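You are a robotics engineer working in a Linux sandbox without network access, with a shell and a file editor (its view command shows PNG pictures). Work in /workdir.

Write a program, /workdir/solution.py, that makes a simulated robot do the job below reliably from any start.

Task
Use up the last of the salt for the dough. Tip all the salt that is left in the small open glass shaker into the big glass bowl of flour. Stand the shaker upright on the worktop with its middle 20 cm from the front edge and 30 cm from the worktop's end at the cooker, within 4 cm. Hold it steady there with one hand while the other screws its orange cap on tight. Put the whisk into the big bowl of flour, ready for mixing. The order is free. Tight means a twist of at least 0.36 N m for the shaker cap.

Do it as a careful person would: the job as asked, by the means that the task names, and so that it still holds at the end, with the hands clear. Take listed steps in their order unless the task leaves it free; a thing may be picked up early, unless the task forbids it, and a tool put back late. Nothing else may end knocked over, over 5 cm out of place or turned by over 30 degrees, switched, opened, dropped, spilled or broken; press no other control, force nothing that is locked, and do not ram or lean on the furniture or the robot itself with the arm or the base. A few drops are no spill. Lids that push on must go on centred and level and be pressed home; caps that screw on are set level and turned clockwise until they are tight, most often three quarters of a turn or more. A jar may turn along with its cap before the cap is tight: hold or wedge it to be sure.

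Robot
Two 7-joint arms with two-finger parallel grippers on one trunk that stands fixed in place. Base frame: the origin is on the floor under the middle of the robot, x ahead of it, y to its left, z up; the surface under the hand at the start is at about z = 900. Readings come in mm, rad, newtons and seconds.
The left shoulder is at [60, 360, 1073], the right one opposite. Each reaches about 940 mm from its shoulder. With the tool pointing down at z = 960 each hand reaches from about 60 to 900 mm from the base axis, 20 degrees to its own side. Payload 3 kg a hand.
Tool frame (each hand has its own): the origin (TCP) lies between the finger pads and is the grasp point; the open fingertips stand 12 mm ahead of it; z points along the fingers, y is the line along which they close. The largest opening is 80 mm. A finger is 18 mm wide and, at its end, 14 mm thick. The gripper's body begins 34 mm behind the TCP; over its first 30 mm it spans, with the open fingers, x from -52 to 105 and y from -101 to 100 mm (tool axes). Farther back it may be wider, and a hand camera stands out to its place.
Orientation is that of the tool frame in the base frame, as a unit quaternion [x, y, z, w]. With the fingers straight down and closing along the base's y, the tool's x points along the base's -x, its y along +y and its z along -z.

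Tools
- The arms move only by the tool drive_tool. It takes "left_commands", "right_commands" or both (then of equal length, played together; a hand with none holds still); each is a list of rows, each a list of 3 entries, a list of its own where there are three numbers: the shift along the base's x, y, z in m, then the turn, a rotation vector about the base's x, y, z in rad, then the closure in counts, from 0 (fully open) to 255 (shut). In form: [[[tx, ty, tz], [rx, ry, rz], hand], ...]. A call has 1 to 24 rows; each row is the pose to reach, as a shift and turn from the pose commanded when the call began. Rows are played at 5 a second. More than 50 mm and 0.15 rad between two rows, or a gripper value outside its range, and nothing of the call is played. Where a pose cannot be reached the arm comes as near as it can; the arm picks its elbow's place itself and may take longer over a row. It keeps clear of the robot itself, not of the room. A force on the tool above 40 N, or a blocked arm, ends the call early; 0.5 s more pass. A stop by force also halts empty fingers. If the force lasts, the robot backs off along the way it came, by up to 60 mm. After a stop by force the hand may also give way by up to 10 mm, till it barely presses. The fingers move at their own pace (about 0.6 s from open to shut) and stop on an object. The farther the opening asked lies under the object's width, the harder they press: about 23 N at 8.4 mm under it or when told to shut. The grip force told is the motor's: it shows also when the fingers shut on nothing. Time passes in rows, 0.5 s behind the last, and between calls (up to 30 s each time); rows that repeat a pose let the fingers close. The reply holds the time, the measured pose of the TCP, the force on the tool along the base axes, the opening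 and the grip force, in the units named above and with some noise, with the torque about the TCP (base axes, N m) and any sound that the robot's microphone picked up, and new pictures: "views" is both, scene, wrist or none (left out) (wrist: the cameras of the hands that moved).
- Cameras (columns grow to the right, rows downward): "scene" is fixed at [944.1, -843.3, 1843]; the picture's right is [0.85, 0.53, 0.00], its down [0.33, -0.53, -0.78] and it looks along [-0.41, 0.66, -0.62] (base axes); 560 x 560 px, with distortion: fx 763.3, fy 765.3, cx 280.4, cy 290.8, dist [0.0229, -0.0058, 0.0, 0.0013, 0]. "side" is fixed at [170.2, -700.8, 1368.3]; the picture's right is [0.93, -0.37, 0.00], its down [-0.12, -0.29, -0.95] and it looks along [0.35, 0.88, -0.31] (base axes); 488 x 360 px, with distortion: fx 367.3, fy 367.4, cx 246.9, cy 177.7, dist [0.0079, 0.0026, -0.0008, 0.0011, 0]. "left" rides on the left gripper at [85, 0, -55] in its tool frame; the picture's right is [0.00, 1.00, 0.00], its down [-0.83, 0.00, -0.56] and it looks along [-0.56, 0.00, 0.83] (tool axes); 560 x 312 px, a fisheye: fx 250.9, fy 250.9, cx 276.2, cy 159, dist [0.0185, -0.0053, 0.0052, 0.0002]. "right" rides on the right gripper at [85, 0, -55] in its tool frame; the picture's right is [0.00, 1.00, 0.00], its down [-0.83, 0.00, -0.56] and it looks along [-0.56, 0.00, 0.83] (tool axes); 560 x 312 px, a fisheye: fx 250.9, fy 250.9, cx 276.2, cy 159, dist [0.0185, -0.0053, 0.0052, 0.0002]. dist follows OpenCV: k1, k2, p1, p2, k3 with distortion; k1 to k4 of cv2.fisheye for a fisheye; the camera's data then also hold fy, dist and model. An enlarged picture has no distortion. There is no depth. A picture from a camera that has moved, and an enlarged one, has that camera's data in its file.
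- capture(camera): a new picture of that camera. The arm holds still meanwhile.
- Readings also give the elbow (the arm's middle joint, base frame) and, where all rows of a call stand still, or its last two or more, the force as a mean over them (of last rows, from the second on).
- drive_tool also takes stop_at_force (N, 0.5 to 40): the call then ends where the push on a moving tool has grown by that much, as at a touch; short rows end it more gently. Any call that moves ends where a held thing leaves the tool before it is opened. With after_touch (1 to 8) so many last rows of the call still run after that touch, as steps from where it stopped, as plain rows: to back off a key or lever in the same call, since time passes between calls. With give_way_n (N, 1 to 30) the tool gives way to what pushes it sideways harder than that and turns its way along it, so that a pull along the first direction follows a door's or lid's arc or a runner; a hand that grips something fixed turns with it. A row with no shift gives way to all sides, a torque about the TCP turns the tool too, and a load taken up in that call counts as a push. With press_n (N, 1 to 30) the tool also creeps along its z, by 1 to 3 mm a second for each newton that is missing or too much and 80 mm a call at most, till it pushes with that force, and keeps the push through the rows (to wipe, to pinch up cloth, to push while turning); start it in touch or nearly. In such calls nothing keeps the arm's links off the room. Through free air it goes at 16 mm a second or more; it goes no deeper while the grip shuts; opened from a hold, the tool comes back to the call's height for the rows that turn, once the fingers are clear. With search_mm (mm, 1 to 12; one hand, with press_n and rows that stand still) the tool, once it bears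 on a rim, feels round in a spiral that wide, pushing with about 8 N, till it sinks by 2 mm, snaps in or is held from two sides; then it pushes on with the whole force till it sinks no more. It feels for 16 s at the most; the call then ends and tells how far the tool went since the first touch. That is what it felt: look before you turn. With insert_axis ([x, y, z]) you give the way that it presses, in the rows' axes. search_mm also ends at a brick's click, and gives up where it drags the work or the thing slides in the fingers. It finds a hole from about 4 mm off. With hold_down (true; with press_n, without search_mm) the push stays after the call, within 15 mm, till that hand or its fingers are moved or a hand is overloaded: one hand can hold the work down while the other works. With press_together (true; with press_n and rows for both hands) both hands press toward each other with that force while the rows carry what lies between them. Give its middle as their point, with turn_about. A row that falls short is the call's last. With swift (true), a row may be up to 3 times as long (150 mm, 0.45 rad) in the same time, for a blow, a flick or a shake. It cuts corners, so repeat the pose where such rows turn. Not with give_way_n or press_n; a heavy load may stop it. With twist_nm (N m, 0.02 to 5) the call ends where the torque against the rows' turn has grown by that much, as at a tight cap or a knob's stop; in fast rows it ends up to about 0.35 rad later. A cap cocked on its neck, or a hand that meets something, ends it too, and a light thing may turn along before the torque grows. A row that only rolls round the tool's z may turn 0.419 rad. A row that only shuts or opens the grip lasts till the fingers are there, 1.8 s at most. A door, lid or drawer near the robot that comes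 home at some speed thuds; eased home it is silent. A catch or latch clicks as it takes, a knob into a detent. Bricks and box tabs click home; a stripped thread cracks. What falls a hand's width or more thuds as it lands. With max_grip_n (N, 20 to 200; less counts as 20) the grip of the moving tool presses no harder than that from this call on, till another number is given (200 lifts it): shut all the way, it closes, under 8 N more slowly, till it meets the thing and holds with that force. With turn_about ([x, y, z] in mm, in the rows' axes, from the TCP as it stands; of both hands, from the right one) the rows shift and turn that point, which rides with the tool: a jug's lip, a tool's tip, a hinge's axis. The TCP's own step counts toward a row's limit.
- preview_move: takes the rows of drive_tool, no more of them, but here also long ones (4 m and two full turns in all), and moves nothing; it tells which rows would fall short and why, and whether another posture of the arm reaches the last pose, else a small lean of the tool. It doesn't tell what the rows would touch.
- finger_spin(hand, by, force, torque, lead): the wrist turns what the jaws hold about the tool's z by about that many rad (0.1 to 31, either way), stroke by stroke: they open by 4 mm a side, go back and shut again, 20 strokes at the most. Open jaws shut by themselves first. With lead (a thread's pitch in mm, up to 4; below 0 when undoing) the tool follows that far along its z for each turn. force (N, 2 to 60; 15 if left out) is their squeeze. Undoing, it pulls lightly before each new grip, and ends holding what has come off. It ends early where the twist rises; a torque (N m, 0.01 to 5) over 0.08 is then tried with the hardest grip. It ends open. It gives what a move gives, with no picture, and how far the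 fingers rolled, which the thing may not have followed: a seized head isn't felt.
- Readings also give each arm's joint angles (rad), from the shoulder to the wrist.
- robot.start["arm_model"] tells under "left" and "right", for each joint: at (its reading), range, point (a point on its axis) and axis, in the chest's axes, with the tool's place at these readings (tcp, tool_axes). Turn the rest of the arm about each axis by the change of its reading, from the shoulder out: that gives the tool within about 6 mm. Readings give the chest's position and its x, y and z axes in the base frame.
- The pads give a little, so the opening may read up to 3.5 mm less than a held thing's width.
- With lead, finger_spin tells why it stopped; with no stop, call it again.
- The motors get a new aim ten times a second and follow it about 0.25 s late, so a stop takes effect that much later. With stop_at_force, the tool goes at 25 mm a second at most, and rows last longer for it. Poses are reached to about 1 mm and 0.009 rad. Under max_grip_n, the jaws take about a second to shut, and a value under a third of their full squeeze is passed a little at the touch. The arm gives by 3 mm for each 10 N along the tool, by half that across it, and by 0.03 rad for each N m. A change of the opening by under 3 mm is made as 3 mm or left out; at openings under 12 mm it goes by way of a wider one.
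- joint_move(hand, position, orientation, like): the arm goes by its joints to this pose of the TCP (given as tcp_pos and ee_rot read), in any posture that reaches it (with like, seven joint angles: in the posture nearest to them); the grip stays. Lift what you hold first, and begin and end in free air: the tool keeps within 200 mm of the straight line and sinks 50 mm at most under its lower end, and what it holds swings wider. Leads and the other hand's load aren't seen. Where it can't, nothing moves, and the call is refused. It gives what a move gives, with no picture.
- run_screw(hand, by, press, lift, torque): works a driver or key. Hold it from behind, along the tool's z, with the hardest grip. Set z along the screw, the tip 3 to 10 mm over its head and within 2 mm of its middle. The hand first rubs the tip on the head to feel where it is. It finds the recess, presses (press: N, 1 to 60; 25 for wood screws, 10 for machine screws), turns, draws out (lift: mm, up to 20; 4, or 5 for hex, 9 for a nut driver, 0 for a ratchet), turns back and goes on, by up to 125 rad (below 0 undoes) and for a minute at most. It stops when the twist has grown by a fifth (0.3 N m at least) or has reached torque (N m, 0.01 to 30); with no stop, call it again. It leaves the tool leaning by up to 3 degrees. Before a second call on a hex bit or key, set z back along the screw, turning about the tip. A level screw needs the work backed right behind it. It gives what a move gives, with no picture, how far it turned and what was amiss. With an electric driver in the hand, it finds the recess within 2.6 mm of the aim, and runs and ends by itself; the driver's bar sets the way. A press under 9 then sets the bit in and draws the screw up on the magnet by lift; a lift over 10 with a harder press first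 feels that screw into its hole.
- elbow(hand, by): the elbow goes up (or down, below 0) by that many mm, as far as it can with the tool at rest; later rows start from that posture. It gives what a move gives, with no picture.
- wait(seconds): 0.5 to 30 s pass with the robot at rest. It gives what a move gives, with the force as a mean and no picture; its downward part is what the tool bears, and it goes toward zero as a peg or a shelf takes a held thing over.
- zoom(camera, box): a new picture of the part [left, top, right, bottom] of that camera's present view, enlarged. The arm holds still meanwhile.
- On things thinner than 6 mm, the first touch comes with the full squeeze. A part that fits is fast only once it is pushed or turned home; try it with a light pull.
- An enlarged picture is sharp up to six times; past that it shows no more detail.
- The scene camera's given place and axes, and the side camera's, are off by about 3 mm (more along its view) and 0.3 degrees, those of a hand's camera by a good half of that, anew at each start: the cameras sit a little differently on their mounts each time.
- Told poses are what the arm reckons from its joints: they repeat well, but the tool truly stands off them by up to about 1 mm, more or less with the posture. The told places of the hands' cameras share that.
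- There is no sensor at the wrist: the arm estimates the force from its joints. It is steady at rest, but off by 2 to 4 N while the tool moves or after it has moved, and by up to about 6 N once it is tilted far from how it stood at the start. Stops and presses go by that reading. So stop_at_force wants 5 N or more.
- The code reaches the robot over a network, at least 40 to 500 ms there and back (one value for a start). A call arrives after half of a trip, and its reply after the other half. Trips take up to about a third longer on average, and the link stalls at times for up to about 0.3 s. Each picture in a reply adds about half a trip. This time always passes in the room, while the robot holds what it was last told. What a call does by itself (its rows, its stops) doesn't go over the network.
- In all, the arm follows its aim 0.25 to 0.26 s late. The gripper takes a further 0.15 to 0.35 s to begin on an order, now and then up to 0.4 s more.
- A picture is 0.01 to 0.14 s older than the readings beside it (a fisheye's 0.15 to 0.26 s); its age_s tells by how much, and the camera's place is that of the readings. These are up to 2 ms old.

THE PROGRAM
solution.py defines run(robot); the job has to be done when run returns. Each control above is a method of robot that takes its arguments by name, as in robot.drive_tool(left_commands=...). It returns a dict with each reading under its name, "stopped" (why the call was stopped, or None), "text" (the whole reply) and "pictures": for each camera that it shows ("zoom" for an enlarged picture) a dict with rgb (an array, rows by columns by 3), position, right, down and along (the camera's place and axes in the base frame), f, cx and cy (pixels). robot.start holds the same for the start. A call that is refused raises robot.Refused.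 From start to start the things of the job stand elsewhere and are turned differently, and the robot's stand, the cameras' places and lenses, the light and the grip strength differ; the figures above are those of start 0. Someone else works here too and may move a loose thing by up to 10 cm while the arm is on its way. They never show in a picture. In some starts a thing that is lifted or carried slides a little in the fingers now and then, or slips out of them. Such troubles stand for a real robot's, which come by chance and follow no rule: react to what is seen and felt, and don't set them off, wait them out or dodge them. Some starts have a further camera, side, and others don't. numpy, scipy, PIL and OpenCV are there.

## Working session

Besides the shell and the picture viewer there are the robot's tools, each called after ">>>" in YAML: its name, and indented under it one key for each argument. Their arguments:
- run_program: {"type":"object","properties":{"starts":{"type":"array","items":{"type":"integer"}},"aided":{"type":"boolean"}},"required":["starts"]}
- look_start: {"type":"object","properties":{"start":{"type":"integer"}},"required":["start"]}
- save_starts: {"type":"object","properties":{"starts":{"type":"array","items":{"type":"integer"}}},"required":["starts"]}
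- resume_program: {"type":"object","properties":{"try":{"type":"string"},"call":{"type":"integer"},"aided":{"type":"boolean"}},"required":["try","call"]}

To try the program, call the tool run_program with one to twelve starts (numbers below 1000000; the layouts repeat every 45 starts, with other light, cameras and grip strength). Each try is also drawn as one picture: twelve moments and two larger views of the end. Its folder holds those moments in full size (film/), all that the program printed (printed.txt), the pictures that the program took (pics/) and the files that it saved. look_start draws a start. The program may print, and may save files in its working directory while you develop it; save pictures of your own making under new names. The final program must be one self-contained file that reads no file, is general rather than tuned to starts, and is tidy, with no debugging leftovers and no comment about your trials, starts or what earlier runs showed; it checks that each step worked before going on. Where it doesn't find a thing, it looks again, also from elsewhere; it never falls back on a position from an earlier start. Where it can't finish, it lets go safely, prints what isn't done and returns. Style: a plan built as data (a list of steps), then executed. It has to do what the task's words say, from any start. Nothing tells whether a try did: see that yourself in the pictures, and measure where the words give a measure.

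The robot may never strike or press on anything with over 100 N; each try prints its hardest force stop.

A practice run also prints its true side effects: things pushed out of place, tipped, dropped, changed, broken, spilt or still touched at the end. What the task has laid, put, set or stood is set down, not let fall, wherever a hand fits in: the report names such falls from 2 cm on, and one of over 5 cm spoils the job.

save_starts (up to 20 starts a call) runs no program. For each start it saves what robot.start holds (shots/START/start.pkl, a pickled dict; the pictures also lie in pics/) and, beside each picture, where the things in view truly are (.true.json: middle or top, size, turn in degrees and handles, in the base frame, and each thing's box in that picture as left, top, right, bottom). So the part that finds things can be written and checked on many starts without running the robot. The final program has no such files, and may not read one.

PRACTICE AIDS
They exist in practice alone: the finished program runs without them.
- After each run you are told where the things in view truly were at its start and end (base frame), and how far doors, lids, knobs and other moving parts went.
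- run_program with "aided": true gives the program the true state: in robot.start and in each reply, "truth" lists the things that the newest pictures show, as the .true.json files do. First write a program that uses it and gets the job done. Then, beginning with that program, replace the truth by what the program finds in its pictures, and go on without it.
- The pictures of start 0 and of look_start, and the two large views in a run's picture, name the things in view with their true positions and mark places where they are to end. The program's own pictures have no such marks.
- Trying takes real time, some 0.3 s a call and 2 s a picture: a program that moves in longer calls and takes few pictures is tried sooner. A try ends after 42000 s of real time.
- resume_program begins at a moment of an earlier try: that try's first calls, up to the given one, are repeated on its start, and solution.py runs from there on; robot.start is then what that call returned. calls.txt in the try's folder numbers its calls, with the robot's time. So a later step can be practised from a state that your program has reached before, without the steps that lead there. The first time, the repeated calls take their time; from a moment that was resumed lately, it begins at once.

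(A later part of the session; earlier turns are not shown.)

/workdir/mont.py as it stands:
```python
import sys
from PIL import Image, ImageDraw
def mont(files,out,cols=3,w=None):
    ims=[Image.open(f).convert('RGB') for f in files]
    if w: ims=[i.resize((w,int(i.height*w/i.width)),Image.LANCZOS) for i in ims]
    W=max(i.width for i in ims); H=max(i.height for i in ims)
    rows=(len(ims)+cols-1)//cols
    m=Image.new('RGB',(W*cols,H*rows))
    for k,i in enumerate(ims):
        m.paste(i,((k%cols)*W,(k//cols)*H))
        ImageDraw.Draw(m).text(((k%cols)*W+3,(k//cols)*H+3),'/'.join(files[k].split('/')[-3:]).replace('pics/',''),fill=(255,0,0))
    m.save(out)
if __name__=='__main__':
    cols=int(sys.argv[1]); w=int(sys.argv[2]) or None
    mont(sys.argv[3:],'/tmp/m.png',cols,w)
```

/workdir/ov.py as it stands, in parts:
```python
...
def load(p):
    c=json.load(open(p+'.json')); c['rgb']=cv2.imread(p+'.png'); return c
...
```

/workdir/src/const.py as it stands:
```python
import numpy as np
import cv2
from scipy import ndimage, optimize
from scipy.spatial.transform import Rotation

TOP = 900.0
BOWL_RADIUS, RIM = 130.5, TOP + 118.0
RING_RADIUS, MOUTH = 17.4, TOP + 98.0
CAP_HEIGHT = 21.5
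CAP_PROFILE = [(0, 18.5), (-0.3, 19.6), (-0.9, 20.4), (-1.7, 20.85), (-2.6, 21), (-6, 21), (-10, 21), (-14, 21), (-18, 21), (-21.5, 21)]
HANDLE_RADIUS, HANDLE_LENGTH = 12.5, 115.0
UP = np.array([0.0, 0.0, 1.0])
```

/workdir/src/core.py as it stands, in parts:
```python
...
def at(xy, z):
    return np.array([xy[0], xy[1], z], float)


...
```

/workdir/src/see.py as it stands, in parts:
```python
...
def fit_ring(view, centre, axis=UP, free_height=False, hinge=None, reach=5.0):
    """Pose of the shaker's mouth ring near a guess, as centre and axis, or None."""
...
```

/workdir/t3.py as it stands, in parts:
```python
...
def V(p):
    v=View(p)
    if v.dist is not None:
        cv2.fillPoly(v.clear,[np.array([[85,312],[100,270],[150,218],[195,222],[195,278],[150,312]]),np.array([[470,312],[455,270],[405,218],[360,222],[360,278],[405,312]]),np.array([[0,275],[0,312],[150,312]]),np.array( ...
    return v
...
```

```bash
cd /workdir && cat src/see.py src/rig0.py t3.py
```

```text
def brightness(rgb):
    return np.log(rgb.mean(-1) + 8.0)


def tint(rgb):
    """Blue-against-red and green-against-both, free of the brightness."""
    r, g, b = np.moveaxis(np.log(rgb + 8.0), -1, 0)
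    return np.stack([b - r, g - (r + b) / 2], -1)


def orangeness(rgb):
    """Above zero on the cap's orange; nearly linear across its outline."""
    r, g, b = np.moveaxis(rgb, -1, 0)
    return np.minimum(0.52 * r - b, 1.5 * (r - 1.12 * g)) - 6.0


def weighted(image, seen, kernel):
    """Mean of the image under the kernel at each cell, over the seen cells, and the share that is seen."""
    kernel = np.float32(kernel) / np.sum(kernel)
    share = cv2.filter2D(np.float32(seen), -1, kernel, borderType=cv2.BORDER_CONSTANT)
    total = cv2.filter2D(np.float32(image * seen), -1, kernel, borderType=cv2.BORDER_CONSTANT)
    return total / np.maximum(share, 0.05), share


def offsets(reach, cell):
    n = int(np.ceil(reach / cell))
    return np.mgrid[-n:n + 1, -n:n + 1] * cell


def peaks(score, grid, least, apart, count):
    score, found = score.copy(), []
    while len(found) < count and score.max() > least:
        place = grid.place(np.unravel_index(score.argmax(), score.shape))
        found.append((place, float(score.max())))
        score[np.hypot(grid.x - place[0], grid.y - place[1]) < apart] = -np.inf
    return found


def miss(origin, rays, centre, axis, profile):
    """How far each ray passes outside a solid of revolution given as (height, radius) pairs."""
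    heights, radii = np.array(profile, float).T
    middles = centre + heights[:, None] * axis
    reach = ((middles - origin) @ axis)[:, None] / (rays @ axis)
    hits = origin + reach[..., None] * rays
    return (np.linalg.norm(hits - middles[:, None], axis=-1) - radii[:, None]).min(0)


def spokes(centre, axis, radii, count=90):
    """Points on radial lines round an axis, as an array of lines by radii."""
    first = unit(np.cross(axis, [0.31, 0.95, 0.02]))
    angles = np.linspace(0, 2 * np.pi, count, endpoint=False)[:, None]
    ways = np.cos(angles) * first + np.sin(angles) * np.cross(axis, first)
    return centre + ways[:, None] * np.asarray(radii, float)[:, None]


def fit_solid(view, points, centre, axis, profile, free_height, hinge, scale):
    """Fit the pose of a solid of revolution to points on its outline. It may tilt about the hinge only.
    Returns its centre, its axis and which of the points agree."""
    rays = points - view.position

    def pose(v):
        return centre + [v[0], v[1], v[2] * free_height], axis if hinge is None else turn(hinge * v[3] / 20) @ axis

    def misses(v):
        return np.r_[miss(view.position, rays, *pose(v), profile), 1e-3 * v]

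    v = np.zeros(4)
    for softness in (4 * scale, scale):
        v = optimize.least_squares(misses, v, loss="cauchy", f_scale=softness).x
    return (*pose(v), np.abs(misses(v)[:-4]) < 2 * scale)


def find_corner(view):
    """The worktop's front corner at the cooker and the direction of its end edge, or None."""
    grid = Grid((200, -750), (900, 300), 2.0)
    rgb, seen = view.sample(grid.points(TOP))
    ahead = seen & (grid.x > 500) & (grid.x < 750) & (grid.y > -350) & (grid.y < 0)
    if ahead.sum() < 500:
        return None
    marble = np.median(rgb[ahead], 0)
    unlike = ((tint(rgb) - tint(marble)) ** 2).sum(-1) / 0.09 ** 2
    unlike += ((brightness(rgb) - brightness(marble)) / 0.3) ** 2
    like = np.where(seen, np.exp(-unlike), np.nan)

    def best_step(origin, along, across, span, shifts):
        lines = origin + shifts[:, None, None] * across + span[:, None] * along
        step = grid.read(like, lines + 5 * across, np.nan) - grid.read(like, lines - 5 * across, np.nan)
        score = ndimage.gaussian_filter1d(np.nan_to_num(step).mean(1), 2.0)
        return score.max(), shifts[score.argmax()]

    fronts = []
    for angle in np.radians(np.arange(-8, 8.1, 0.5)):
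        back, left = heading(angle)[:2], heading(angle + np.pi / 2)[:2]
        score, shift = best_step(np.zeros(2), left, back, np.arange(-420, 280, 6.0), np.arange(250, 600, 1.0))
        fronts.append((score, angle, shift * back))
    score, angle, front = max(fronts, key=lambda f: f[0])
    back, left = heading(angle)[:2], heading(angle + np.pi / 2)[:2]
    end_score, shift = best_step(front, back, left, np.arange(10, 200, 3.0), np.arange(-700, -250, 1.0))
    if score < 0.25 or end_score < 0.3:
        return None
    return at(front + shift * left, TOP), angle


def find_bowl(view, low, high):
    """The middle of the big blue bowl, from the outline of its rim, or None."""
    grid = Grid(np.array(low[:2]) - 160, np.array(high[:2]) + 160, 2.5)
    rgb, seen = view.sample(grid.points(RIM))
    blue = np.clip((tint(rgb)[..., 0] - 0.3) / 0.3, 0, 1)
    r = np.hypot(*offsets(BOWL_RADIUS + 25, grid.cell))
    inside, share = weighted(blue, seen, (r > BOWL_RADIUS - 24) & (r < BOWL_RADIUS - 6))
    outside, _ = weighted(blue, seen, (r > BOWL_RADIUS + 2) & (r < BOWL_RADIUS + 20))
    found = peaks((inside - outside) * np.minimum(share / 0.6, 1), grid, 0.3, 100, 1)
    if not found:
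        return None
    centre = at(found[0][0], RIM)
    radii = np.arange(BOWL_RADIUS - 14, BOWL_RADIUS + 14, 0.5)
    lines = spokes(centre, UP, radii, 120)
    rgb, seen = view.sample(lines)
    rise = ndimage.gaussian_filter1d(rgb[..., 0], 2.5, axis=1, order=1)
    use = seen.all(1) & (rise.max(1) > 2.0)
    if use.sum() < 35:
        return None
    edge = lines[np.arange(len(lines)), rise.argmax(1)][use]
    centre, _, agree = fit_solid(view, edge, centre, UP, [(0, BOWL_RADIUS)], False, None, 1.2)
    return at(centre, TOP) if agree.sum() >= 30 else None


def ring_candidates(view, low, high, count=4):
    """Places where something like the shaker's dark mouth ring shows at the height of its mouth."""
    grid = Grid(low, high, 1.0)
    rgb, seen = view.sample(grid.points(MOUTH))
    grey = cv2.GaussianBlur(brightness(rgb), (0, 0), 0.7)
    dark = np.minimum(cv2.morphologyEx(grey, cv2.MORPH_BLACKHAT, np.ones((9, 9), np.uint8)), 0.5)
    dx, dy = offsets(28, grid.cell)
    r, sector = np.hypot(dx, dy), np.floor(np.arctan2(dy, dx) / (np.pi / 4)) % 8
    on = np.sort([weighted(dark, seen, (np.abs(r - RING_RADIUS) < 1.3) & (sector == k))[0] for k in range(8)], 0)
    off, share = weighted(dark, seen, (r < 11) | ((r > 23) & (r < 27)))
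    score = (on[1:5].mean(0) - off) * (share > 0.6)
    return [at(place, MOUTH) for place, _ in peaks(score, grid, 0.04, 25, count)]


def fit_ring(view, centre, axis=UP, free_height=False, hinge=None, reach=5.0):
    """Pose of the shaker's mouth ring near a guess, as centre and axis, or None."""
    for width in (reach, 2.5, 1.6):
        step = 0.1
        radii = np.arange(RING_RADIUS - width - 2.5, RING_RADIUS + width + 2.5, step)
        lines = spokes(centre, axis, radii)
        rgb, seen = view.sample(lines)
        grey = ndimage.gaussian_filter1d(rgb.mean(-1), 0.35 / step, axis=1)
        side = int(2.4 / step)
        flank = np.minimum(grey[:, :-2 * side], grey[:, 2 * side:])
        band = ndimage.uniform_filter1d(grey, int(1.8 / step) | 1, axis=1)[:, side:-side]
        depth = 1 - band / (flank + 1)
        use = seen.all(1) & (depth.max(1) > 0.2)
        if use.sum() < 30:
            return None
        deepest = np.where(depth > 0.2, band, np.inf).argmin(1)
        points = lines[np.arange(len(lines)), deepest + side][use]
        scale = max(0.2, 0.4 * np.linalg.norm(centre - view.position) / view.focal[0])
        centre, axis, agree = fit_solid(view, points, centre, axis, [(0, RING_RADIUS)], free_height, hinge, scale)
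    return (centre, axis) if agree.sum() >= 45 else None


def cap_candidates(view, low, high, top):
    """Places of lone orange patches of about the cap's size whose top would be at that height."""
    grid = Grid(low, high, 1.5)
    rgb, seen = view.sample(grid.points(top - CAP_HEIGHT / 2))
    orange = np.float32(orangeness(rgb) > 0)
    r = np.hypot(*offsets(50, grid.cell))
    inside, share = weighted(orange, seen, r < 19)
    outside, _ = weighted(orange, seen, (r > 30) & (r < 48))
    score = cv2.GaussianBlur((inside - 2 * outside) * share, (0, 0), 2.0)
    return [at(place, top) for place, _ in peaks(score, grid, 0.45, 30, 3)]


def fit_cap(view, top, axis=UP, free_height=False, hinge=None, profile=None):
    """Pose of the cap from its orange outline, as the middle of its top and its axis, or None."""
    profile = CAP_PROFILE if profile is None else profile
    middle = top - axis * CAP_HEIGHT / 2
    lines = spokes(middle, unit(view.position - middle), np.arange(6, 42, 0.1), 120)
    rgb, seen = view.sample(lines)
    orange = orangeness(rgb) > 0
    last = orange.shape[1] - 1 - orange[:, ::-1].argmax(1)
    colour = rgb[..., 0] - rgb[..., 2]
    pixel = np.linalg.norm(middle - view.position) / view.focal[0]
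    fall = -ndimage.gaussian_filter1d(colour, max(2.0, 10 * pixel), axis=1, order=1)
    near = np.abs(np.arange(orange.shape[1]) - last[:, None]) < max(8, 25 * pixel)
    edge = np.where(near, fall, -np.inf).argmax(1)
    rows = np.arange(len(lines))
    use = orange.any(1) & ~orange[:, -1] & seen[rows, np.minimum(edge + 10, orange.shape[1] - 1)]
    if use.sum() < 40:
        return None
    top, axis, agree = fit_solid(view, lines[rows, edge][use], top, axis, profile, free_height, hinge,
                                 max(0.15, 0.5 * pixel))
    return (top, axis) if agree.sum() >= 60 else None


def find_whisk(view, low, high):
    """The whisk lying on the worktop: the middle of its handle and the azimuth toward its wires, or None."""
    grid = Grid(np.array(low[:2]) - 90, np.array(high[:2]) + 90, 2.0)
    rgb, seen = view.sample(grid.points(TOP + HANDLE_RADIUS + 2))
    if seen.mean() < 0.1:
        return None
    light = np.percentile(rgb.max(-1)[seen], 75)
    black = np.clip((0.55 - rgb.max(-1) / light) / 0.15, 0, 1) * (np.abs(tint(rgb)[..., 0]) < 0.4)
    dx, dy = offsets(75, grid.cell)
    found = []
    for angle in np.radians(np.arange(0, 180, 6)):
        along, across = np.abs(dx * np.cos(angle) + dy * np.sin(angle)), np.abs(dy * np.cos(angle) - dx * np.sin(angle))
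        inside, share = weighted(black, seen, (along < 54) & (across < 9))
        outside, _ = weighted(black, seen, (along < 66) & (across > 17) & (across < 30))
        found += [(score, angle, place) for place, score in peaks((inside - outside) * share, grid, 0.5, 60, 1)]
    if not found:
        return None
    _, angle, place = max(found, key=lambda f: f[0])
    return fit_whisk(view, at(place, TOP + HANDLE_RADIUS + 2), angle)


def fit_whisk(view, middle, angle):
    """Refine the handle's line from its two flanks and its ends, and tell which end bears the wires."""
    def strip(along, across, rise=0.0):
        points = middle + along[:, None, None] * heading(angle) + across[:, None] * heading(angle + np.pi / 2)
        rgb, seen = view.sample(points + UP * rise)
        return rgb.max(-1), seen

    for _ in range(2):
        along, across = np.arange(-44, 45, 4.0), np.arange(-26, 26.1, 0.5)
        grey, seen = strip(along, across)
        slope = ndimage.gaussian_filter1d(grey, 2.5, axis=1, order=1)
        first, second = across[slope.argmin(1)], across[slope.argmax(1)]
        use = seen.all(1) & (second - first > 18) & (second - first < 34)
        if use.sum() < 8:
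            return None
        gain, shift = np.polyfit(along[use], (first + second)[use] / 2, 1)
        middle, angle = middle + shift * heading(angle + np.pi / 2), angle + np.arctan(gain)
    wires = []
    for way in (1, -1):
        grey, seen = strip(way * np.arange(85, 200, 2.0), np.arange(-34, 34.1, 1.0), 12.0)
        thin = cv2.morphologyEx(np.log(grey + 8), cv2.MORPH_BLACKHAT, np.ones((1, 15), np.uint8))
        wires.append(np.median((np.minimum(thin, 0.4) * seen).mean(1)))
    if max(wires) < 0.03 or max(wires) < 1.5 * min(wires):
        return None
    angle += 0 if wires[0] > wires[1] else np.pi
    along = np.arange(-85, 85.1, 0.5)
    grey, seen = strip(along, np.array([-8.0, -6.5, 6.5, 8.0]))
    slope = ndimage.gaussian_filter1d(grey.mean(1), 3.0, order=1) * seen.all(1)
    collar = along[np.where(along > 30, slope, -np.inf).argmax()]
    return middle + (collar - HANDLE_LENGTH / 2) * heading(angle), angle


class Rig:
    def __init__(self, robot):
        self.robot = robot
        self.now = dict(robot.start)
        self.closure = {"left": 0, "right": 0}
        s = robot.start
        self.arms = {h: Arm(s["arm_model"][h], s["chest position"], s["chest axes"]) for h in self.closure}

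    def call(self, name, **arguments):
        reply = getattr(self.robot, name)(**arguments)
        self.now.update(reply)
        if reply.get('stopped'): print('STOP', name, reply['stopped'])
        return reply

    def pose(self, hand):
        return (np.array(self.now[hand + "_tcp_pos"], float),
                Rotation.from_quat(self.now[hand + "_ee_rot"]).as_matrix())

    def joints(self, hand):
        return np.array(self.now[hand + "_joint angles"], float)

    def play(self, hand, poses, **options):
        for first in range(0, len(poses), 24):
            p0, R0 = self.pose(hand)
            rows = [[((p - p0) / 1000).tolist(), turn_between(R0, R).tolist(), self.closure[hand]]
                    for p, R in poses[first:first + 24]]
            reply = self.call("drive_tool", **{hand + "_commands": rows}, **options)
            if reply["stopped"]:
                break
        return reply

    def move(self, hand, p, R=None, step=40.0, swing=0.12, settle=0, **options):
        p0, R0 = self.pose(hand)
        R = R0 if R is None else R
        w = turn_between(R0, R)
        n = int(np.ceil(max(np.linalg.norm(p - p0) / step, np.linalg.norm(w) / swing, 1)))
        return self.play(hand, [(p0 + (p - p0) * k / n, turn(w * k / n) @ R0) for k in list(range(1, n + 1))+[n]*settle], **options)

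    def jump(self, hand, p, R, q):
        return self.call("joint_move", hand=hand, position=[float(v) for v in p],
                         orientation=Rotation.from_matrix(R).as_quat().tolist(), like=[float(v) for v in q])

    def grip(self, hand, width, **options):
        self.closure[hand] = int(round(255 * (1 - width / 80)))
        return self.call("drive_tool", **{hand + "_commands": [[[0, 0, 0], [0, 0, 0], self.closure[hand]]] * 3}, **options)

    def show(self, hand, tag=''):
        n=self.now
        print(tag, hand, 't',n['time'], n[hand+'_tcp_pos'], 'F',n[hand+'_force'], 'T',n[hand+'_wrist_torque'], 'w',n[hand+'_grip_width'], n[hand+'_gripper_force'], 'q',n[hand+'_joint angles'])

    def truth(self, name):
        for t in self.now['truth']:
            if t['name']==name: return t

    def zoom_at(self, cam, P, half):
        c=self.robot.start['pictures'][cam]
        d=np.array(P)-c['position']; z=d@c['along']
        u,v=c['f']*(d@c['right'])/z+c['cx'],c['f']*(d@c['down'])/z+c['cy']; h=half*c['f']/z
        H,W=c['rgb'].shape[:2]
        return self.call('zoom',camera=cam,box=[int(max(0,u-h)),int(max(0,v-h)),int(min(W,u+h)),int(min(H,v+h))])
rad=np.radians
np.set_printoptions(precision=2,suppress=True,linewidth=200)
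import pickle,glob,json,time
for f in ['const','core','view','see']: exec(open(f'src/{f}.py').read())
np.set_printoptions(precision=1,suppress=True,linewidth=200)
def V(p):
    v=View(p)
    if v.dist is not None:
        cv2.fillPoly(v.clear,[np.array([[85,312],[100,270],[150,218],[195,222],[195,278],[150,312]]),np.array([[470,312],[455,270],[405,218],[360,222],[360,278],[405,312]]),np.array([[0,275],[0,312],[150,312]]),np.array([[560,275],[560,312],[410,312]])],0)
    return v
def err(a,b): return None if a is None else (np.array(a)[:2]-np.array(b)[:2])
def check(s,R,L,truth,extra=None):
    T={t['name']:t for t in truth}; w=T['worktop front']['top']; corner=np.array([w[0]-125,w[1]-750,900])
    c=find_corner(R); o=[s,'corner',c and err(c[0],corner),c and round(np.degrees(c[1]),1)]
    B=T['glass mixing bowl']['centre']
    o+=['bowl',err(find_bowl(R,corner,corner+[450,900,0]),B),err(find_bowl(L,corner,corner+[450,900,0]),B)]
    S=T['salt shaker']['centre']; cs=ring_candidates(R,corner+[0,0,0],corner+[600,750,0])
    o+=['ring',[i for i,c in enumerate(cs) if np.linalg.norm(err(c,S))<6],len(cs)]
    cs=cap_candidates(R,corner-20,corner+[520,900,0],921.5); fs=[fit_cap(R,c) for c in cs]
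    o+=['cap',[f and err(f[0],corner+[80,300,0]) for f in fs]]
    W=T['whisk']; 
    for v in [L]+([extra] if extra else []):
        r=find_whisk(v,corner+[0,500,0],corner+[450,1400,0]); 
        if r is not None:
            y=np.radians(W['yaw']); d=r[0]-W['centre']; r=np.array([d@heading(y),d@heading(y+np.pi/2),(np.degrees(r[1]-y)+180)%360-180])
        o+=['whisk',r]
    print(*o)
if __name__=='__main__':
  for f in sorted(glob.glob('runs/012_*/data.pkl')):
    d=pickle.load(open(f,'rb')); check(f[9:-9],V(d['R']),V(d['L']),d['truth'],V(d['Lz']))
    S=at([t for t in d['truth'] if t['name']=='salt shaker'][0]['centre'],998)
    o=[]
    for k in ('Rz','Hz'):
        for fh in (False,True):
            r=fit_ring(V(d[k]),S+[1.5,-1.5,0],free_height=fh); o.append(r and r[0]-S)
    print('      ring fit',*o)
  for s in range(30):
    d=pickle.load(open(f'shots/{s}/start.pkl','rb')); tr=sum([json.load(open(f))['things'] for f in glob.glob(f'shots/{s}/pics/*.true.json')],[])
    check(s,V(d['pictures']['right']),V(d['pictures']['left']),tr)
```

```bash
cd /workdir && cat src/e5.py; echo ------; cat src/e2.py; echo ------; cat src/e1.py; echo -----; cat src/e3.py; echo ----; cat src/e4.py; cat t2.py
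```

```text
def run(robot):
    import pickle
    g=Rig(robot); out={'truth':list(robot.start['truth'])}
    def cap(h):
        r=g.call('capture',camera=h); out['truth']+=r['truth']; return r['pictures'][h]
    def zoom(h,pic,P,half):
        v=View(pic); ring=np.array([np.array(P)+half*heading(a) for a in np.linspace(0,6.28,12)]); u=v.project(ring)[0]
        c=(u.min(0)+u.max(0))/2; s=max((u.max(0)-u.min(0)).max()/2,45)
        lo=np.clip(c-s,0,v.size-2*s)
        return g.call('zoom',camera=h,box=[int(lo[0]),int(lo[1]),int(lo[0]+2*s),int(lo[1]+2*s)])['pictures']['zoom']
    T=lambda n:[t for t in out['truth'] if t['name']==n][0]
    R=tool_axes(np.pi,rad(75))
    g.move('left',np.array([480,330,1375.]),R); g.move('right',np.array([498,-200,1375.]),R)
    out['R']=cap('right'); out['L']=cap('left')
    S=at(T('salt shaker')['centre'],998)
    out['Rz']=zoom('right',out['R'],S,70)
    out['Lz']=zoom('left',out['L'],T('whisk')['centre'],160)
    az=rad(55); R=tool_axes(az,rad(4)); rest=np.array([0,0.5,0,1.8,2.0,1.3,0.8])
    p=at(S,1110)-heading(az)*90
    g.jump('right',p,R,g.arms['right'].solve(p,R,rest,rest))
    out['H']=cap('right'); out['Hz']=zoom('right',out['H'],S,45)
    out['L2']=cap('left')
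    g.grip('right',0); print('grip',g.now['right_gripper_force'])
    pickle.dump(out,open('data.pkl','wb'))
------
def run(robot):
    robot.start.setdefault('arm_model',None)
    import pickle
    s0=pickle.load(open('/workdir/shots/0/start.pkl','rb'))
    print(robot.start.keys())
    robot.start['arm_model']=s0['arm_model']; robot.start['pictures']=s0['pictures']
    g=Rig(robot); g.closure['right']=255
    G=np.array([550,-160,0.]); az=rad(100); R=tool_axes(az,rad(4))
    g.move('right',at(G,1140),R); g.move('right',at(G,968),R); g.show('right')
    r=g.move('right',at(G,950),R,step=3,stop_at_force=5); g.show('right')
    g.grip('right',80); g.show('right')
    g.move('right',at(G-heading(az)*70,960),R)
    g.move('right',at(G-heading(az)*150,1100),R)
    C=np.array([430,-150,0.]); caz=rad(50); RC=tool_axes(caz,rad(60))
    rest=np.array([0.7,0.5,0,1.5,0,1.0,-1.5])
    q=g.arms['left'].solve(at(C,1150),RC,rest,rest); print(q)
    g.jump('left',at(C,1150),RC,q); g.show('left')
    g.call('capture',camera='left')
    g.move('left',at(C,1030),RC,views='both'); g.show('left')
    g.grip('left',62)
    g.move('left',at(C,940),RC,views='wrist'); g.show('left')
    g.move('left',at(C,917),RC,step=5,stop_at_force=6); g.show('left')
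    g.grip('left',0,views='wrist'); g.show('left')
    g.zoom_at('side',at(C,950),130)
    g.move('left',at(C,1080),RC); g.show('left')
    g.call('zoom',camera='left',box=[176,112,376,312])
    RC=tool_axes(rad(-10),rad(60))
    g.move('left',at(G,1080),RC,views='both'); g.show('left')
    g.move('right',at(G-heading(az)*70,957),R)
    g.move('right',at(G,957),R,step=15,stop_at_force=8)
    g.grip('right',0,views='both'); g.show('right')
    g.move('left',at(G,1030),RC,step=10,stop_at_force=8,views='wrist'); g.show('left')
    g.call('zoom',camera='right',box=[156,12,396,252])
    g.call('zoom',camera='left',box=[176,112,376,312])
    g.zoom_at('scene',at(G,1020),130)
    g.zoom_at('side',at(G,1020),130)
    print(g.truth('shaker cap'),g.truth('salt shaker'))
------
def run(robot):
    g=Rig(robot)
    S=np.array(g.truth('salt shaker')['centre']); B=np.array(g.truth('glass mixing bowl')['centre'])
    az=rad(70); R=tool_axes(az,rad(4))
    g.move('left',np.array([400,450,1350.]))
    rest=np.array([0,0.5,0,1.8,2.0,1.3,0.8])
    p=at(S,1130)-heading(az)*70
    q=g.arms['right'].solve(p,R,rest,rest); print(q)
    r=g.jump('right',p,R,q); print(r['text'])
    g.call('capture',camera='right')
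    g.move('right',at(p,1000),R); g.show('right')
    g.move('right',at(p,957),R,step=15,stop_at_force=10,views='both'); g.show('right')
    g.zoom_at('side',g.pose('right')[0]-heading(az)*100,250)
    g.call('zoom',camera='right',box=[176,20,376,220])
    g.move('right',at(S,957)-heading(az)*2,R,step=15,stop_at_force=10,views='wrist'); g.show('right')
    r=g.grip('right',0,views='both'); print(r['text'])
    g.call('zoom',camera='right',box=[156,72,396,312])
    g.call('wait',seconds=1); g.show('right')
    g.move('right',at(g.pose('right')[0],1140),R,views='wrist'); g.show('right')
    g.call('wait',seconds=1); g.show('right')
    p=at(B,1140)+[15,0,0]
    R2=tool_axes(rad(75),rad(4))
    g.move('right',p,R2,views='both'); g.show('right')
    for a in (70,100,120,140,165):
        g.move('right',p,turn(-R2[:,2]*rad(a))@R2,swing=0.08,settle=3); g.show('right',a)
        g.zoom_at('scene',at(B,1020),170)
        g.call('capture',camera='right')
    g.move('right',p,R2,views='both'); g.show('right')
    g.call('wait',seconds=1); g.show('right')
    g.call('zoom',camera='right',box=[156,72,396,312])
-----
def run(robot):
    g=Rig(robot); g.closure['right']=255; g.closure['left']=255
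    def tr():
        g.call('capture',camera='right')
        c,s=g.truth('shaker cap'),g.truth('salt shaker')
        return (c['centre'],c['tilt'],s['centre'],s['tilt'])
    G=np.array([549.3,-158,0])
    for off in [(0.7,0),(-0.7,0),(0,0.7),(0,-0.7),(-1.5,0),(0,1.8),(2,-2),(-2.5,2.5)]:
        P=G+[off[0],off[1],0]
        g.move('left',at(P,1022),tool_axes(rad(-45),rad(60)),settle=2); f0=np.array(g.now['left_force'])
        r=g.move('left',at(P,999),step=1.5,stop_at_force=6); print(off,g.now['left_tcp_pos'],np.array(g.now['left_force'])-f0,tr())
        if g.now['left_tcp_pos'][2]>1010:
            t=g.now['time']
            r=g.call('drive_tool',left_commands=[[[0,0,0],[0,0,0],255]]*6,press_n=8,search_mm=4,insert_axis=[0,0,-1])
            print('   search',g.now['time']-t,g.now['left_tcp_pos'],g.now['left_force'],tr(),[l for l in r['text'].split('\n') if not l.startswith(('left','right','chest','time'))])
        g.move('left',at(g.pose('left')[0],1022),step=4)
----
def run(robot):
    g=Rig(robot)
    W=g.truth('whisk'); B=np.array(g.truth('glass mixing bowl')['centre']); yaw=rad(W['yaw'])
    g.move('right',np.array([400,-400,1300.]))
    P=np.array(W['centre'])-heading(yaw)*(205-136.5)
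    best=None
    for flip in (0,1):
        R=tool_axes(yaw+np.pi*(1-flip),rad(90))
        for q7 in (-2.5,-0.8,1.0):
            rest=np.array([0,0.2,0,2.0,0,1.0,q7]); q=g.arms['left'].solve(at(P,1100),R,rest,rest)
            if q is not None:
                c=abs(q[6]+0.8)+flip*1.0
                if best is None or c<best[0]: best=(c,flip,R,q)
    _,flip,R,q=best; print(flip,q)
    g.jump('left',at(P,1100),R,q); g.call('capture',camera='left')
    g.grip('left',55)
    g.move('left',at(P,940),R); g.move('left',at(P,915),R,step=5,stop_at_force=6); g.grip('left',0,views='wrist'); g.show('left')
    g.move('left',at(P,1100),R,views='both'); g.show('left'); print(g.truth('whisk'))
    az=rad(-110) if not flip else rad(-160); tilt=rad(30)
    R2=tool_axes(az+np.pi,rad(90)-tilt) if not flip else tool_axes(az,rad(90)+tilt)
    d=heading(az)*np.cos(tilt)-UP*np.sin(tilt)
    tip=at(B+heading(az)*60,1030); p=tip-d*205
    rest=np.array([0.5,0.2,0,2.0,0,1.0,-1 if not flip else 1]); q=g.arms['left'].solve(p,R2,rest,rest); print(q)
    g.move('left',at(P,1180),R)
    g.jump('left',p+UP*50,R2,q); g.move('left',p,R2,views='both'); print(g.truth('whisk'))
    g.move('left',p-UP*110,R2,step=5,stop_at_force=5,views='both'); g.show('left'); print(g.truth('whisk'), 'tip',g.pose('left')[0]+d*205)
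    g.zoom_at('scene',at(B,1000),220); g.zoom_at('side',at(B,1000),220)
    g.grip('left',55); g.call('wait',seconds=1); g.move('left',g.pose('left')[0]-R2[:,2]*80,R2,views='both'); print(g.truth('whisk'))
    g.zoom_at('scene',at(B,1000),220); g.zoom_at('side',at(B,1000),220)
import pickle,sys,itertools
exec(open('src/core.py').read())
from scipy.spatial import cKDTree
np.set_printoptions(precision=0,suppress=True,linewidth=200)
rad=np.radians
def boxpts(lo,hi,s=3):
    g=[np.linspace(a,b,int((b-a)/s)+2) for a,b in zip(lo,hi)]
    P=np.stack(np.meshgrid(*g,indexing='ij'),-1)
    m=np.ones(P.shape[:3],bool); m[1:-1,1:-1,1:-1]=False
    return P[m]
def hand(w):
    b=boxpts([-1,-102,-100],[1,102,-34],1.9); b=boxpts([-20,-102,-100],[20,102,-34]); b[:,0]*=(20+(-34-b[:,2])*0.17)/20
    Rc=np.array([[0,1,0],[-.83,0,-.56],[-.56,0,.83]]).T
    cam=boxpts([-12,-12,-25],[12,12,0])@Rc.T+[85,0,-55]
    t=np.linspace(0,1,25)[:,None,None]
    st=(boxpts([-5,-5,-5],[5,5,5],5)+np.array([85,0,-68])*(1-t)+np.array([20,0,-100])*t).reshape(-1,3)
    bb=boxpts([-52,-15,-82],[-28,15,-38])
    f=[boxpts([-10,w/2,-34],[10,w/2+26,-18]),boxpts([-9,w/2,-18],[9,w/2+15,12])]
    f+= [a*[1,-1,1] for a in f]
    a=np.linspace(0,6.28,60); z=np.arange(-265,-100,5.)
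    cy=np.array([[48*np.cos(t),48*np.sin(t),zz] for t in a for zz in z])
    return np.vstack([b,cam,st,bb,cy]+f)
H=hand(44); C=hand(54)
for th,h in ((0,60),(4,56),(8,53)):
  Rh=tool_axes(rad(90),rad(th)); P=H@Rh.T+[0,-3,h]; tree=cKDTree(P)
  print('holder dip',th,'h',h,'lowest',P[:,2].min())
  for al in (-20,-15,-10,0,20,25,30,35,40,45,50):
    row=[]
    for dl in range(0,100,10):
        if al>0: R=tool_axes(rad(90+dl-180),rad(90-al))
        else: R=tool_axes(rad(90+dl),rad(90-al))
        Q=C@R.T+[0,0,99]
        row.append(tree.query(Q[Q[:,2]<230])[0].min())
    r=np.hypot(Q[:,0],Q[:,1]); low=Q[:,2]<122
    print('  slant',al,np.array(row),'radius under rim height',r[low].max().round())
```

View /workdir/start0/pics/000_scene.png

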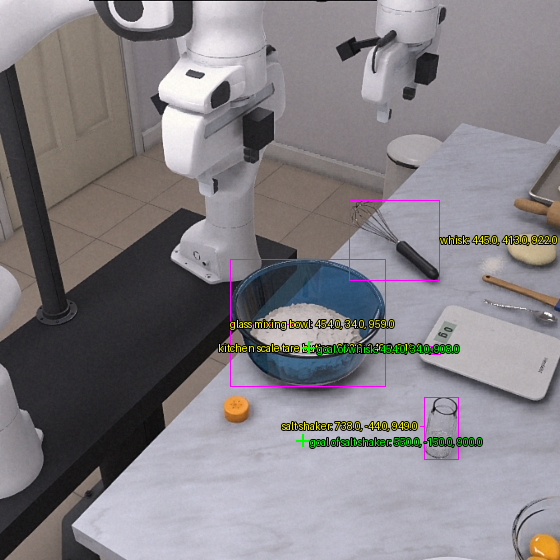

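```bash
cd /workdir && cat > t4.py <<'EOF'
import t3, pickle, glob
from t3 import *
for RR in (17.4,16.8,16.5,16.2):
  t3.RING_RADIUS=RR
  print(RR)
  for f in sorted(glob.glob('runs/012_*/data.pkl')):
    d=pickle.load(open(f,'rb'))
    S=at([t for t in d['truth'] if t['name']=='salt shaker'][0]['centre'],998)
    o=[]
    for k in ('Rz','Hz'):
        for fh in (False,True):
            r=fit_ring(V(d[k]),S+[1.5,-1.5,0],free_height=fh); o.append(r and r[0]-S)
    print('      ring fit',*o)
from PIL import Image
ims=[]
for f in sorted(glob.glob('runs/012_*/data.pkl')):
    d=pickle.load(open(f,'rb'))
    ims.append(np.vstack([d['Rz']['rgb'],d['Hz']['rgb']]))
    print([t for t in d['truth'] if t['name']=='salt shaker'][0])
Image.fromarray(np.hstack(ims)).resize((1680,560)).save('/tmp/m.png')
EOF
python3 t4.py
```

```text
17.4
      ring fit None [ 11.3   7.9 -21.8] None [ 5.4  3.4 -8.4]
      ring fit None [ 14.    8.5 -23.2] None [  4.5   5.  -11.7]
      ring fit None None None [  4.    5.2 -11.7]
      ring fit None [ 16.8   6.7 -20.2] None [ 3.9  3.3 -8.9]
      ring fit None [ 14.3   3.7 -24.8] None [  4.5   5.5 -11.5]
      ring fit None [ 19.    7.3 -21.5] None [  3.9   3.9 -11.5]
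16.8
      ring fit [-3.6  0.2  0. ] [ 0.4  2.2 -5.7] [ 1.9 -1.3  0. ] [ 2.5 -0.6 -1.3]
      ring fit [-0.6 -0.9  0. ] [ 3.9  1.9 -7. ] [-0.6 -1.5  0. ] [ 1.6  1.  -4.4]
      ring fit None None [-1.1 -1.4  0. ] [ 1.1  1.  -4.4]
      ring fit [-2.9  2.2  0. ] [ 0.9  3.1 -3.9] [ 0.2 -1.8  0. ] [ 1.  -0.8 -1.8]
      ring fit [-3.4  1.5  0. ] [ 2.7  2.2 -8.4] [-0.5 -1.   0. ] [ 1.5  1.3 -4.2]
      ring fit [-0.4  1.7  0. ] [ 4.4  3.1 -5.3] [-1.  -2.5  0. ] [ 1.1 -0.2 -4.2]
16.5
      ring fit [-3.5  0.3  0. ] [-5.2 -0.6  2.6] [ 2.  -1.3  0. ] [ 1.  -2.6  2.3]
      ring fit [-0.5 -0.9  0. ] [-1.3 -1.4  1.3] [-0.2 -1.6  0. ] [ 0.1 -1.1 -0.8]
      ring fit None None [-0.7 -1.5  0. ] [-0.3 -1.  -0.8]
      ring fit [-2.9  2.2  0. ] [-6.9  1.4  4.2] [ 0.3 -1.8  0. ] [-0.5 -2.8  1.8]
      ring fit [-3.2  1.5  0. ] [-3.   1.5 -0.2] [-0.1 -1.1  0. ] [ 0.1 -0.7 -0.6]
      ring fit [-0.3  1.8  0. ] [-2.9  1.   2.9] [-0.6 -2.5  0. ] [-0.4 -2.2 -0.6]
16.2
      ring fit [-3.1  0.5  0. ] [-10.7  -3.5  10.7] None [-0.4 -4.6  5.9]
      ring fit [-0.2 -0.7  0. ] [-6.4 -4.6  9.4] [-0.1 -1.4  0. ] [-1.3 -3.1  2.9]
      ring fit None None [-0.7 -1.6  0. ] [-1.8 -3.1  2.9]
      ring fit [-2.4  2.4  0. ] [-14.7  -0.4  12.2] [ 0.6 -1.4  0. ] [-2.  -4.9  5.4]
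      ring fit [-2.9  1.5  0. ] [-8.9  0.8  8.1] [ 0.  -0.9  0. ] [-1.3 -2.8  3.1]
      ring fit [0.1 1.9 0. ] [-10.2  -1.1  11. ] [-0.5 -2.3  0. ] [-1.8 -4.2  3. ]
{'name': 'salt shaker', 'centre': [738.0, -44.0, 949.0], 'size': [44.0, 44.0, 98.0], 'yaw': -180.0, 'tilt': 0, 'foot_top_z': [900.0, 998.0]}
{'name': 'salt shaker', 'centre': [711.0, -17.0, 949.0], 'size': [44.0, 44.0, 98.0], 'yaw': -81.0, 'tilt': 0, 'foot_top_z': [900.0, 998.0]}
{'name': 'salt shaker', 'centre': [805.0, 96.0, 949.0], 'size': [44.0, 44.0, 98.0], 'yaw': 26.0, 'tilt': 0, 'foot_top_z': [900.0, 998.0]}
{'name': 'salt shaker', 'centre': [869.0, -104.0, 949.0], 'size': [44.0, 44.0, 98.0], 'yaw': -173.0, 'tilt': 0, 'foot_top_z': [900.0, 998.0]}
{'name': 'salt shaker', 'centre': [751.0, -160.0, 949.0], 'size': [44.0, 44.0, 98.0], 'yaw': -151.0, 'tilt': 0, 'foot_top_z': [900.0, 998.0]}
{'name': 'salt shaker', 'centre': [835.0, -86.0, 949.0], 'size': [44.0, 44.0, 98.0], 'yaw': 94.0, 'tilt': 0, 'foot_top_z': [900.0, 998.0]}
```

View /tmp/m.png

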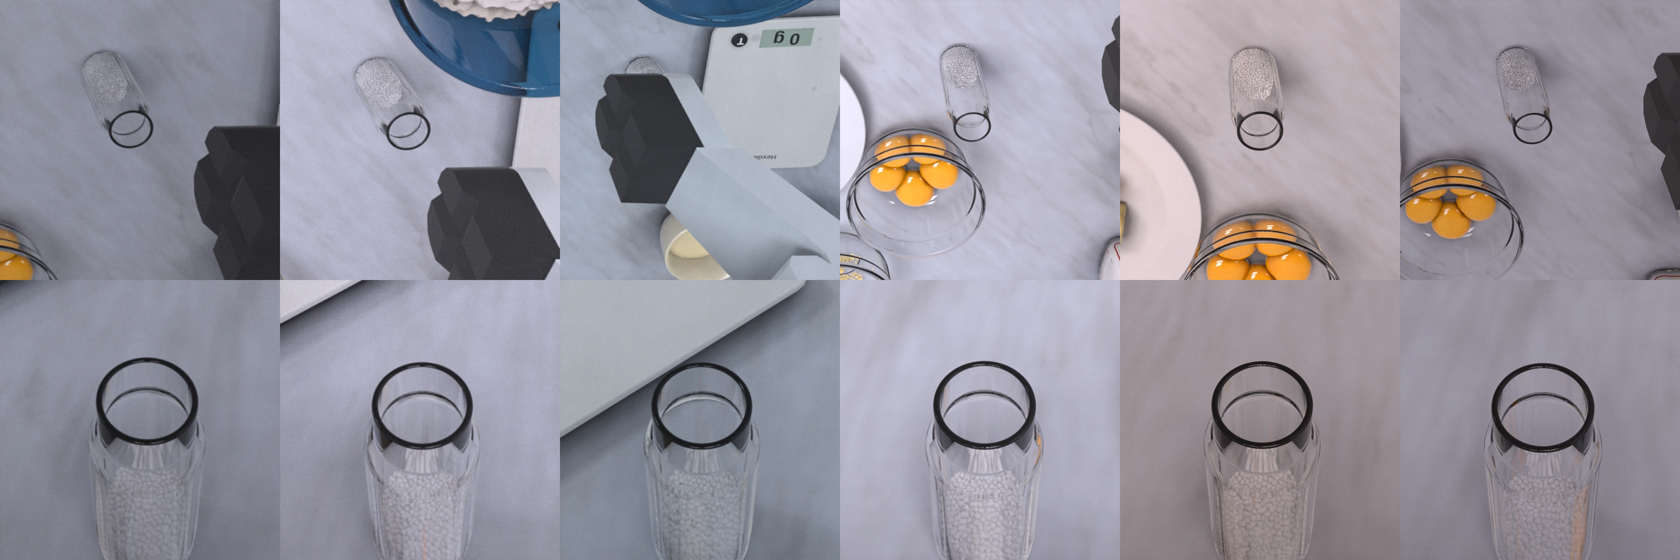

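```bash
cd /workdir && sed -i 's/RING_RADIUS, MOUTH = 17.4/RING_RADIUS, MOUTH = 16.5/' src/const.py && python3 t3.py | grep -v "ring fit"; ls runs/009_start0/pics runs/005_start0/pics runs/004_start0/pics; cat tab.py
```

```text
start0 corner [-3. -2.] 0.0 bowl [-5.6 -2.2] [1.2 1.2] ring [] 4 cap [array([-3.8, -0.8])] whisk [-79.1  -0.4  -0.3] whisk [-79.3  -2.   -0.3]
start11 corner [ 1. -3.] 0.0 bowl [-4.  -4.2] [-2.3 -2.7] ring [0] 4 cap [array([-0.4, -2.5])] whisk [-78.3  -2.3   1. ] whisk [-77.   -1.5   1. ]
start14 corner [-2.  0.] 0.0 bowl [-0.5 -6.1] [0.8 0.8] ring [] 3 cap [array([0.9, 0.3])] whisk [-82.1   5.6   0.1] whisk [-82.6   6.3   0.1]
start15 corner [-4.  0.] 0.0 bowl [-6.2 -1.6] [1.3 1. ] ring [] 4 cap [array([-4.6,  0.8])] whisk None whisk [-76.6  -4.8  -0.9]
start3 corner [-2.  2.] 0.0 bowl [-4.9 -3.4] [-1.6 -0.9] ring [] 4 cap [array([-3.3,  0. ])] whisk [-77.6  -2.7   0.1] whisk [-78.1  -2.2   0.4]
start4 corner [-2.  3.] 0.0 bowl [-3.6 -1.6] [-5.7  2.1] ring [] 4 cap [array([-2.9,  1.3])] whisk [-79.7  -0.2  -0.1] whisk [-78.2   0.7  -0.2]
0 corner None None bowl [-7.  -3.4] [0.5 0.5] ring [] 4 cap [array([-4. , -0.7])] whisk [-77.7  -1.   -1.5]
1 corner [-1.9 -0.5] -0.5 bowl [-3.8 -6.6] [-3.5 -1.6] ring [0] 3 cap [array([ 0.6, -3.3])] whisk [-75.2  -1.3   2.2]
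2 corner None None bowl [-7.7 -6.6] [-0.3 -0.6] ring [] 4 cap [array([-4.7, -2.1])] whisk [-72.4  -2.3   0.5]
3 corner None None bowl [-4.2 -4.7] [-1.9 -0.8] ring [0] 4 cap [array([-1.4, -0.4])] whisk None
4 corner None None bowl [-2.5 -3.9] [-5.9  0.2] ring [0] 4 cap [array([-0.3,  2.2])] whisk [-79.2   0.2   1. ]
5 corner [-3.4 -2.5] -0.5 bowl [-4.9 -7.8] [ 0.4 -0.4] ring [0] 4 cap [array([-1.2, -2.8])] whisk [-84.3   1.5  -1.9]
6 corner None None bowl [-1.7 -7.8] [-3.6 -1.7] ring [0] 4 cap [array([-0.5, -1.6])] whisk [-80.9   0.9   1.4]
7 corner [0. 0.] 0.0 bowl [-5.9 -5.3] [0.3 0.2] ring [0] 4 cap [array([-1.3, -2.7])] whisk None
8 corner None None bowl [-3.5 -6.4] [-1.2 -0.9] ring [0] 4 cap [array([-2.5, -1.1])] whisk [-71.7   0.2  -0.9]
9 corner None None bowl [-0.6 -5.6] [-3.6 -0.2] ring [0] 4 cap [array([ 1. , -0.2])] whisk [-72.1   0.9  -0.4]
10 corner [-4.  0.] 0.0 bowl [-11.7  -7.8] [-4.4 -4.6] ring [] 3 cap [array([-4. , -2.1])] whisk None
11 corner [ 2. -2.] 0.0 bowl [-0.6 -7.2] [-3.  -2.6] ring [0] 4 cap [array([ 0.5, -2.3])] whisk [-77.7  -2.1   2.2]
12 corner None None bowl [-4.4 -4.4] [-1.3  2.5] ring [0] 4 cap [array([-3. ,  1.5])] whisk [-73.3  -2.4   0.9]
13 corner None None bowl [ -1.5 -10.2] [-3.1  2.9] ring [0] 4 cap [] whisk [-86.5   1.4   0.4]
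14 corner [-2.  1.] 0.0 bowl [-1.3 -7. ] [0.7 1.8] ring [] 1 cap [array([ 1.6, -0.6])] whisk [-84.8   6.1   0.7]
15 corner None None bowl [-6.5 -2.4] [ 1.8 -0.6] ring [] 4 cap [array([-3.6,  0.5])] whisk None
16 corner [-4. -2.] 0.0 bowl [-2.7 -5.5] [-2.   1.7] ring [] 3 cap [array([-4.2, -2. ])] whisk [-70.9   1.8   1.1]
17 corner None None bowl [-7.  -6.5] [-5.2  0.2] ring [] 4 cap [array([-5.1, -3.7])] whisk [-78.5  -2.7   0. ]
18 corner [-2. -1.] 0.0 bowl [-4.3 -8.1] [-1.5  1.8] ring [] 4 cap [array([-0.9, -3.4])] whisk [-67.9   1.1   1.5]
19 corner [-3.  0.] 0.0 bowl [-9.2 -8.4] [-2.8  0.5] ring [] 4 cap [array([-3.7, -3. ])] whisk [-70.2  -0.5   1.4]
20 corner [-2. -1.] 0.0 bowl [-4.6 -3.7] [-0.2 -0.4] ring [0] 4 cap [array([-2. , -1.6])] whisk [-72.7  -1.8   0.9]
21 corner [-3. -1.] 0.0 bowl [-5.8 -3.2] [-3.1  1.9] ring [] 4 cap [array([-5.1, -0.5])] whisk [-71.7  -1.1  -1.4]
22 corner [ 1. -2.] 0.0 bowl [-1.1 -4.1] [-5.7  7.2] ring [0] 4 cap [array([ 0.5, -1.7])] whisk [-74.8   3.3   1.6]
23 corner None None bowl [ 0.2 -3.6] [-6.1  0.4] ring [0] 4 cap [array([1.5, 0.1])] whisk [-73.    3.2  -2.3]
24 corner [-7.9 -0. ] -0.5 bowl [-5. -3.] [-4.4  1.1] ring [0] 4 cap [array([-4.4, -0.4])] whisk None
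25 corner [ 0. -4.] 0.0 bowl [-1.6 -8.1] [-3.8 -1.9] ring [0] 4 cap [array([ 2.8, -4.1])] whisk [-81.6  -2.5   0.3]
26 corner None None bowl [-5.4 -5.4] [-2.8  3.2] ring [0] 4 cap [] whisk [-69.2   1.9   0. ]
27 corner [-2. -3.] 0.0 bowl [-4.4 -3.4] [-5.8  0.7] ring [0] 4 cap [array([-1.7, -1.7])] whisk [-80.6   0.8  -0.3]
28 corner None None bowl [-3.3 -4. ] [-1.5  5.7] ring [0] 4 cap [array([-0.9, -1.3])] whisk None
29 corner [-5. -1.] 0.0 bowl [-7.2 -5.7] [-5.9 -1.7] ring [] 4 cap [array([-5.5, -1.3])] whisk [-78.6  -4.2   1.9]
runs/004_start0/pics:
000_left.json
000_left.png
000_right.json
000_right.png
000_scene.json
000_scene.png
000_side.json
000_side.png
004_right.json
004_right.png
006_right.json
006_right.png
006_scene.json
006_scene.png
007_zoom.json
007_zoom.png
008_zoom.json
008_zoom.png
009_right.json
009_right.png
010_right.json
010_right.png
010_scene.json
010_scene.png
011_zoom.json
011_zoom.png
013_right.json
013_right.png
016_right.json
016_right.png
016_scene.json
016_scene.png
018_zoom.json
018_zoom.png
019_right.json
019_right.png
022_zoom.json
022_zoom.png
023_right.json
023_right.png
025_zoom.json
025_zoom.png
026_right.json
026_right.png
029_zoom.json
029_zoom.png
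030_right.json
030_right.png
032_zoom.json
032_zoom.png
033_right.json
033_right.png
034_right.json
034_right.png
034_scene.json
034_scene.png
035_right.json
035_right.png
035_scene.json
035_scene.png
037_zoom.json
037_zoom.png

runs/005_start0/pics:
050_left.json
050_left.png
051_left.json
051_left.png
051_scene.json
051_scene.png
053_left.json
053_left.png
056_left.json
056_left.png
057_zoom.json
057_zoom.png
059_zoom.json
059_zoom.png
060_left.json
060_left.png
060_scene.json
060_scene.png
064_right.json
064_right.png
064_scene.json
064_scene.png
065_left.json
065_left.png
066_zoom.json
066_zoom.png
067_zoom.json
067_zoom.png
068_zoom.json
068_zoom.png
069_zoom.json
069_zoom.png

runs/009_start0/pics:
000_left.json
000_left.png
000_right.json
000_right.png
000_scene.json
000_scene.png
000_side.json
000_side.png
003_left.json
003_left.png
008_left.json
008_left.png
010_left.json
010_left.png
010_scene.json
010_scene.png
013_left.json
013_left.png
013_scene.json
013_scene.png
014_left.json
014_left.png
014_scene.json
014_scene.png
015_zoom.json
015_zoom.png
016_zoom.json
016_zoom.png
019_left.json
019_left.png
019_scene.json
019_scene.png
020_zoom.json
020_zoom.png
021_zoom.json
021_zoom.png
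import json,pickle,glob,os
for s in range(30):
    d=pickle.load(open(f'shots/{s}/start.pkl','rb'))
    T={}
    for f in glob.glob(f'shots/{s}/pics/*.true.json'):
        for t in json.load(open(f))['things']: T[t['name']]=t
    o=f"{s:2d} "
    for n in ['salt shaker','glass mixing bowl','whisk']:
        t=T.get(n)
        o+=f"{n[:5]} {[int(v) for v in t['centre']]} {[int(v) for v in t['size']]} y{int(t['yaw'])} | " if t else 'none |'
    t=T['worktop front']; o+=f"{t['top']} {t['size']} {t['yaw']}"
    print(o, [n for n in T if n not in ['salt shaker','glass mixing bowl','whisk','worktop front','kitchen scale tare button']])
    print('      ',d['left_tcp_pos'],d['right_tcp_pos'],d['chest position'], d['pictures']['scene']['position'], d['pictures']['scene']['f'], d['pictures']['scene']['rgb'].shape)
```

```bash
cd /workdir && python3 mont.py 3 520 runs/009_start0/pics/021_zoom.png runs/009_start0/pics/020_zoom.png runs/005_start0/pics/057_zoom.png runs/005_start0/pics/059_zoom.png runs/005_start0/pics/067_zoom.png runs/005_start0/pics/066_zoom.png; cat runs/009_start0/pics/021_zoom.json | head -c 900
```

```text
{"position": [170.2, -700.8, 1368.3], "right": [0.9292, -0.3697, 0.0], "down": [-0.1163, -0.2924, -0.9492], "along": [0.3509, 0.8819, -0.3147], "f": 706.7, "cx": 251.5, "cy": 97.4, "age_s": 0.025}
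```

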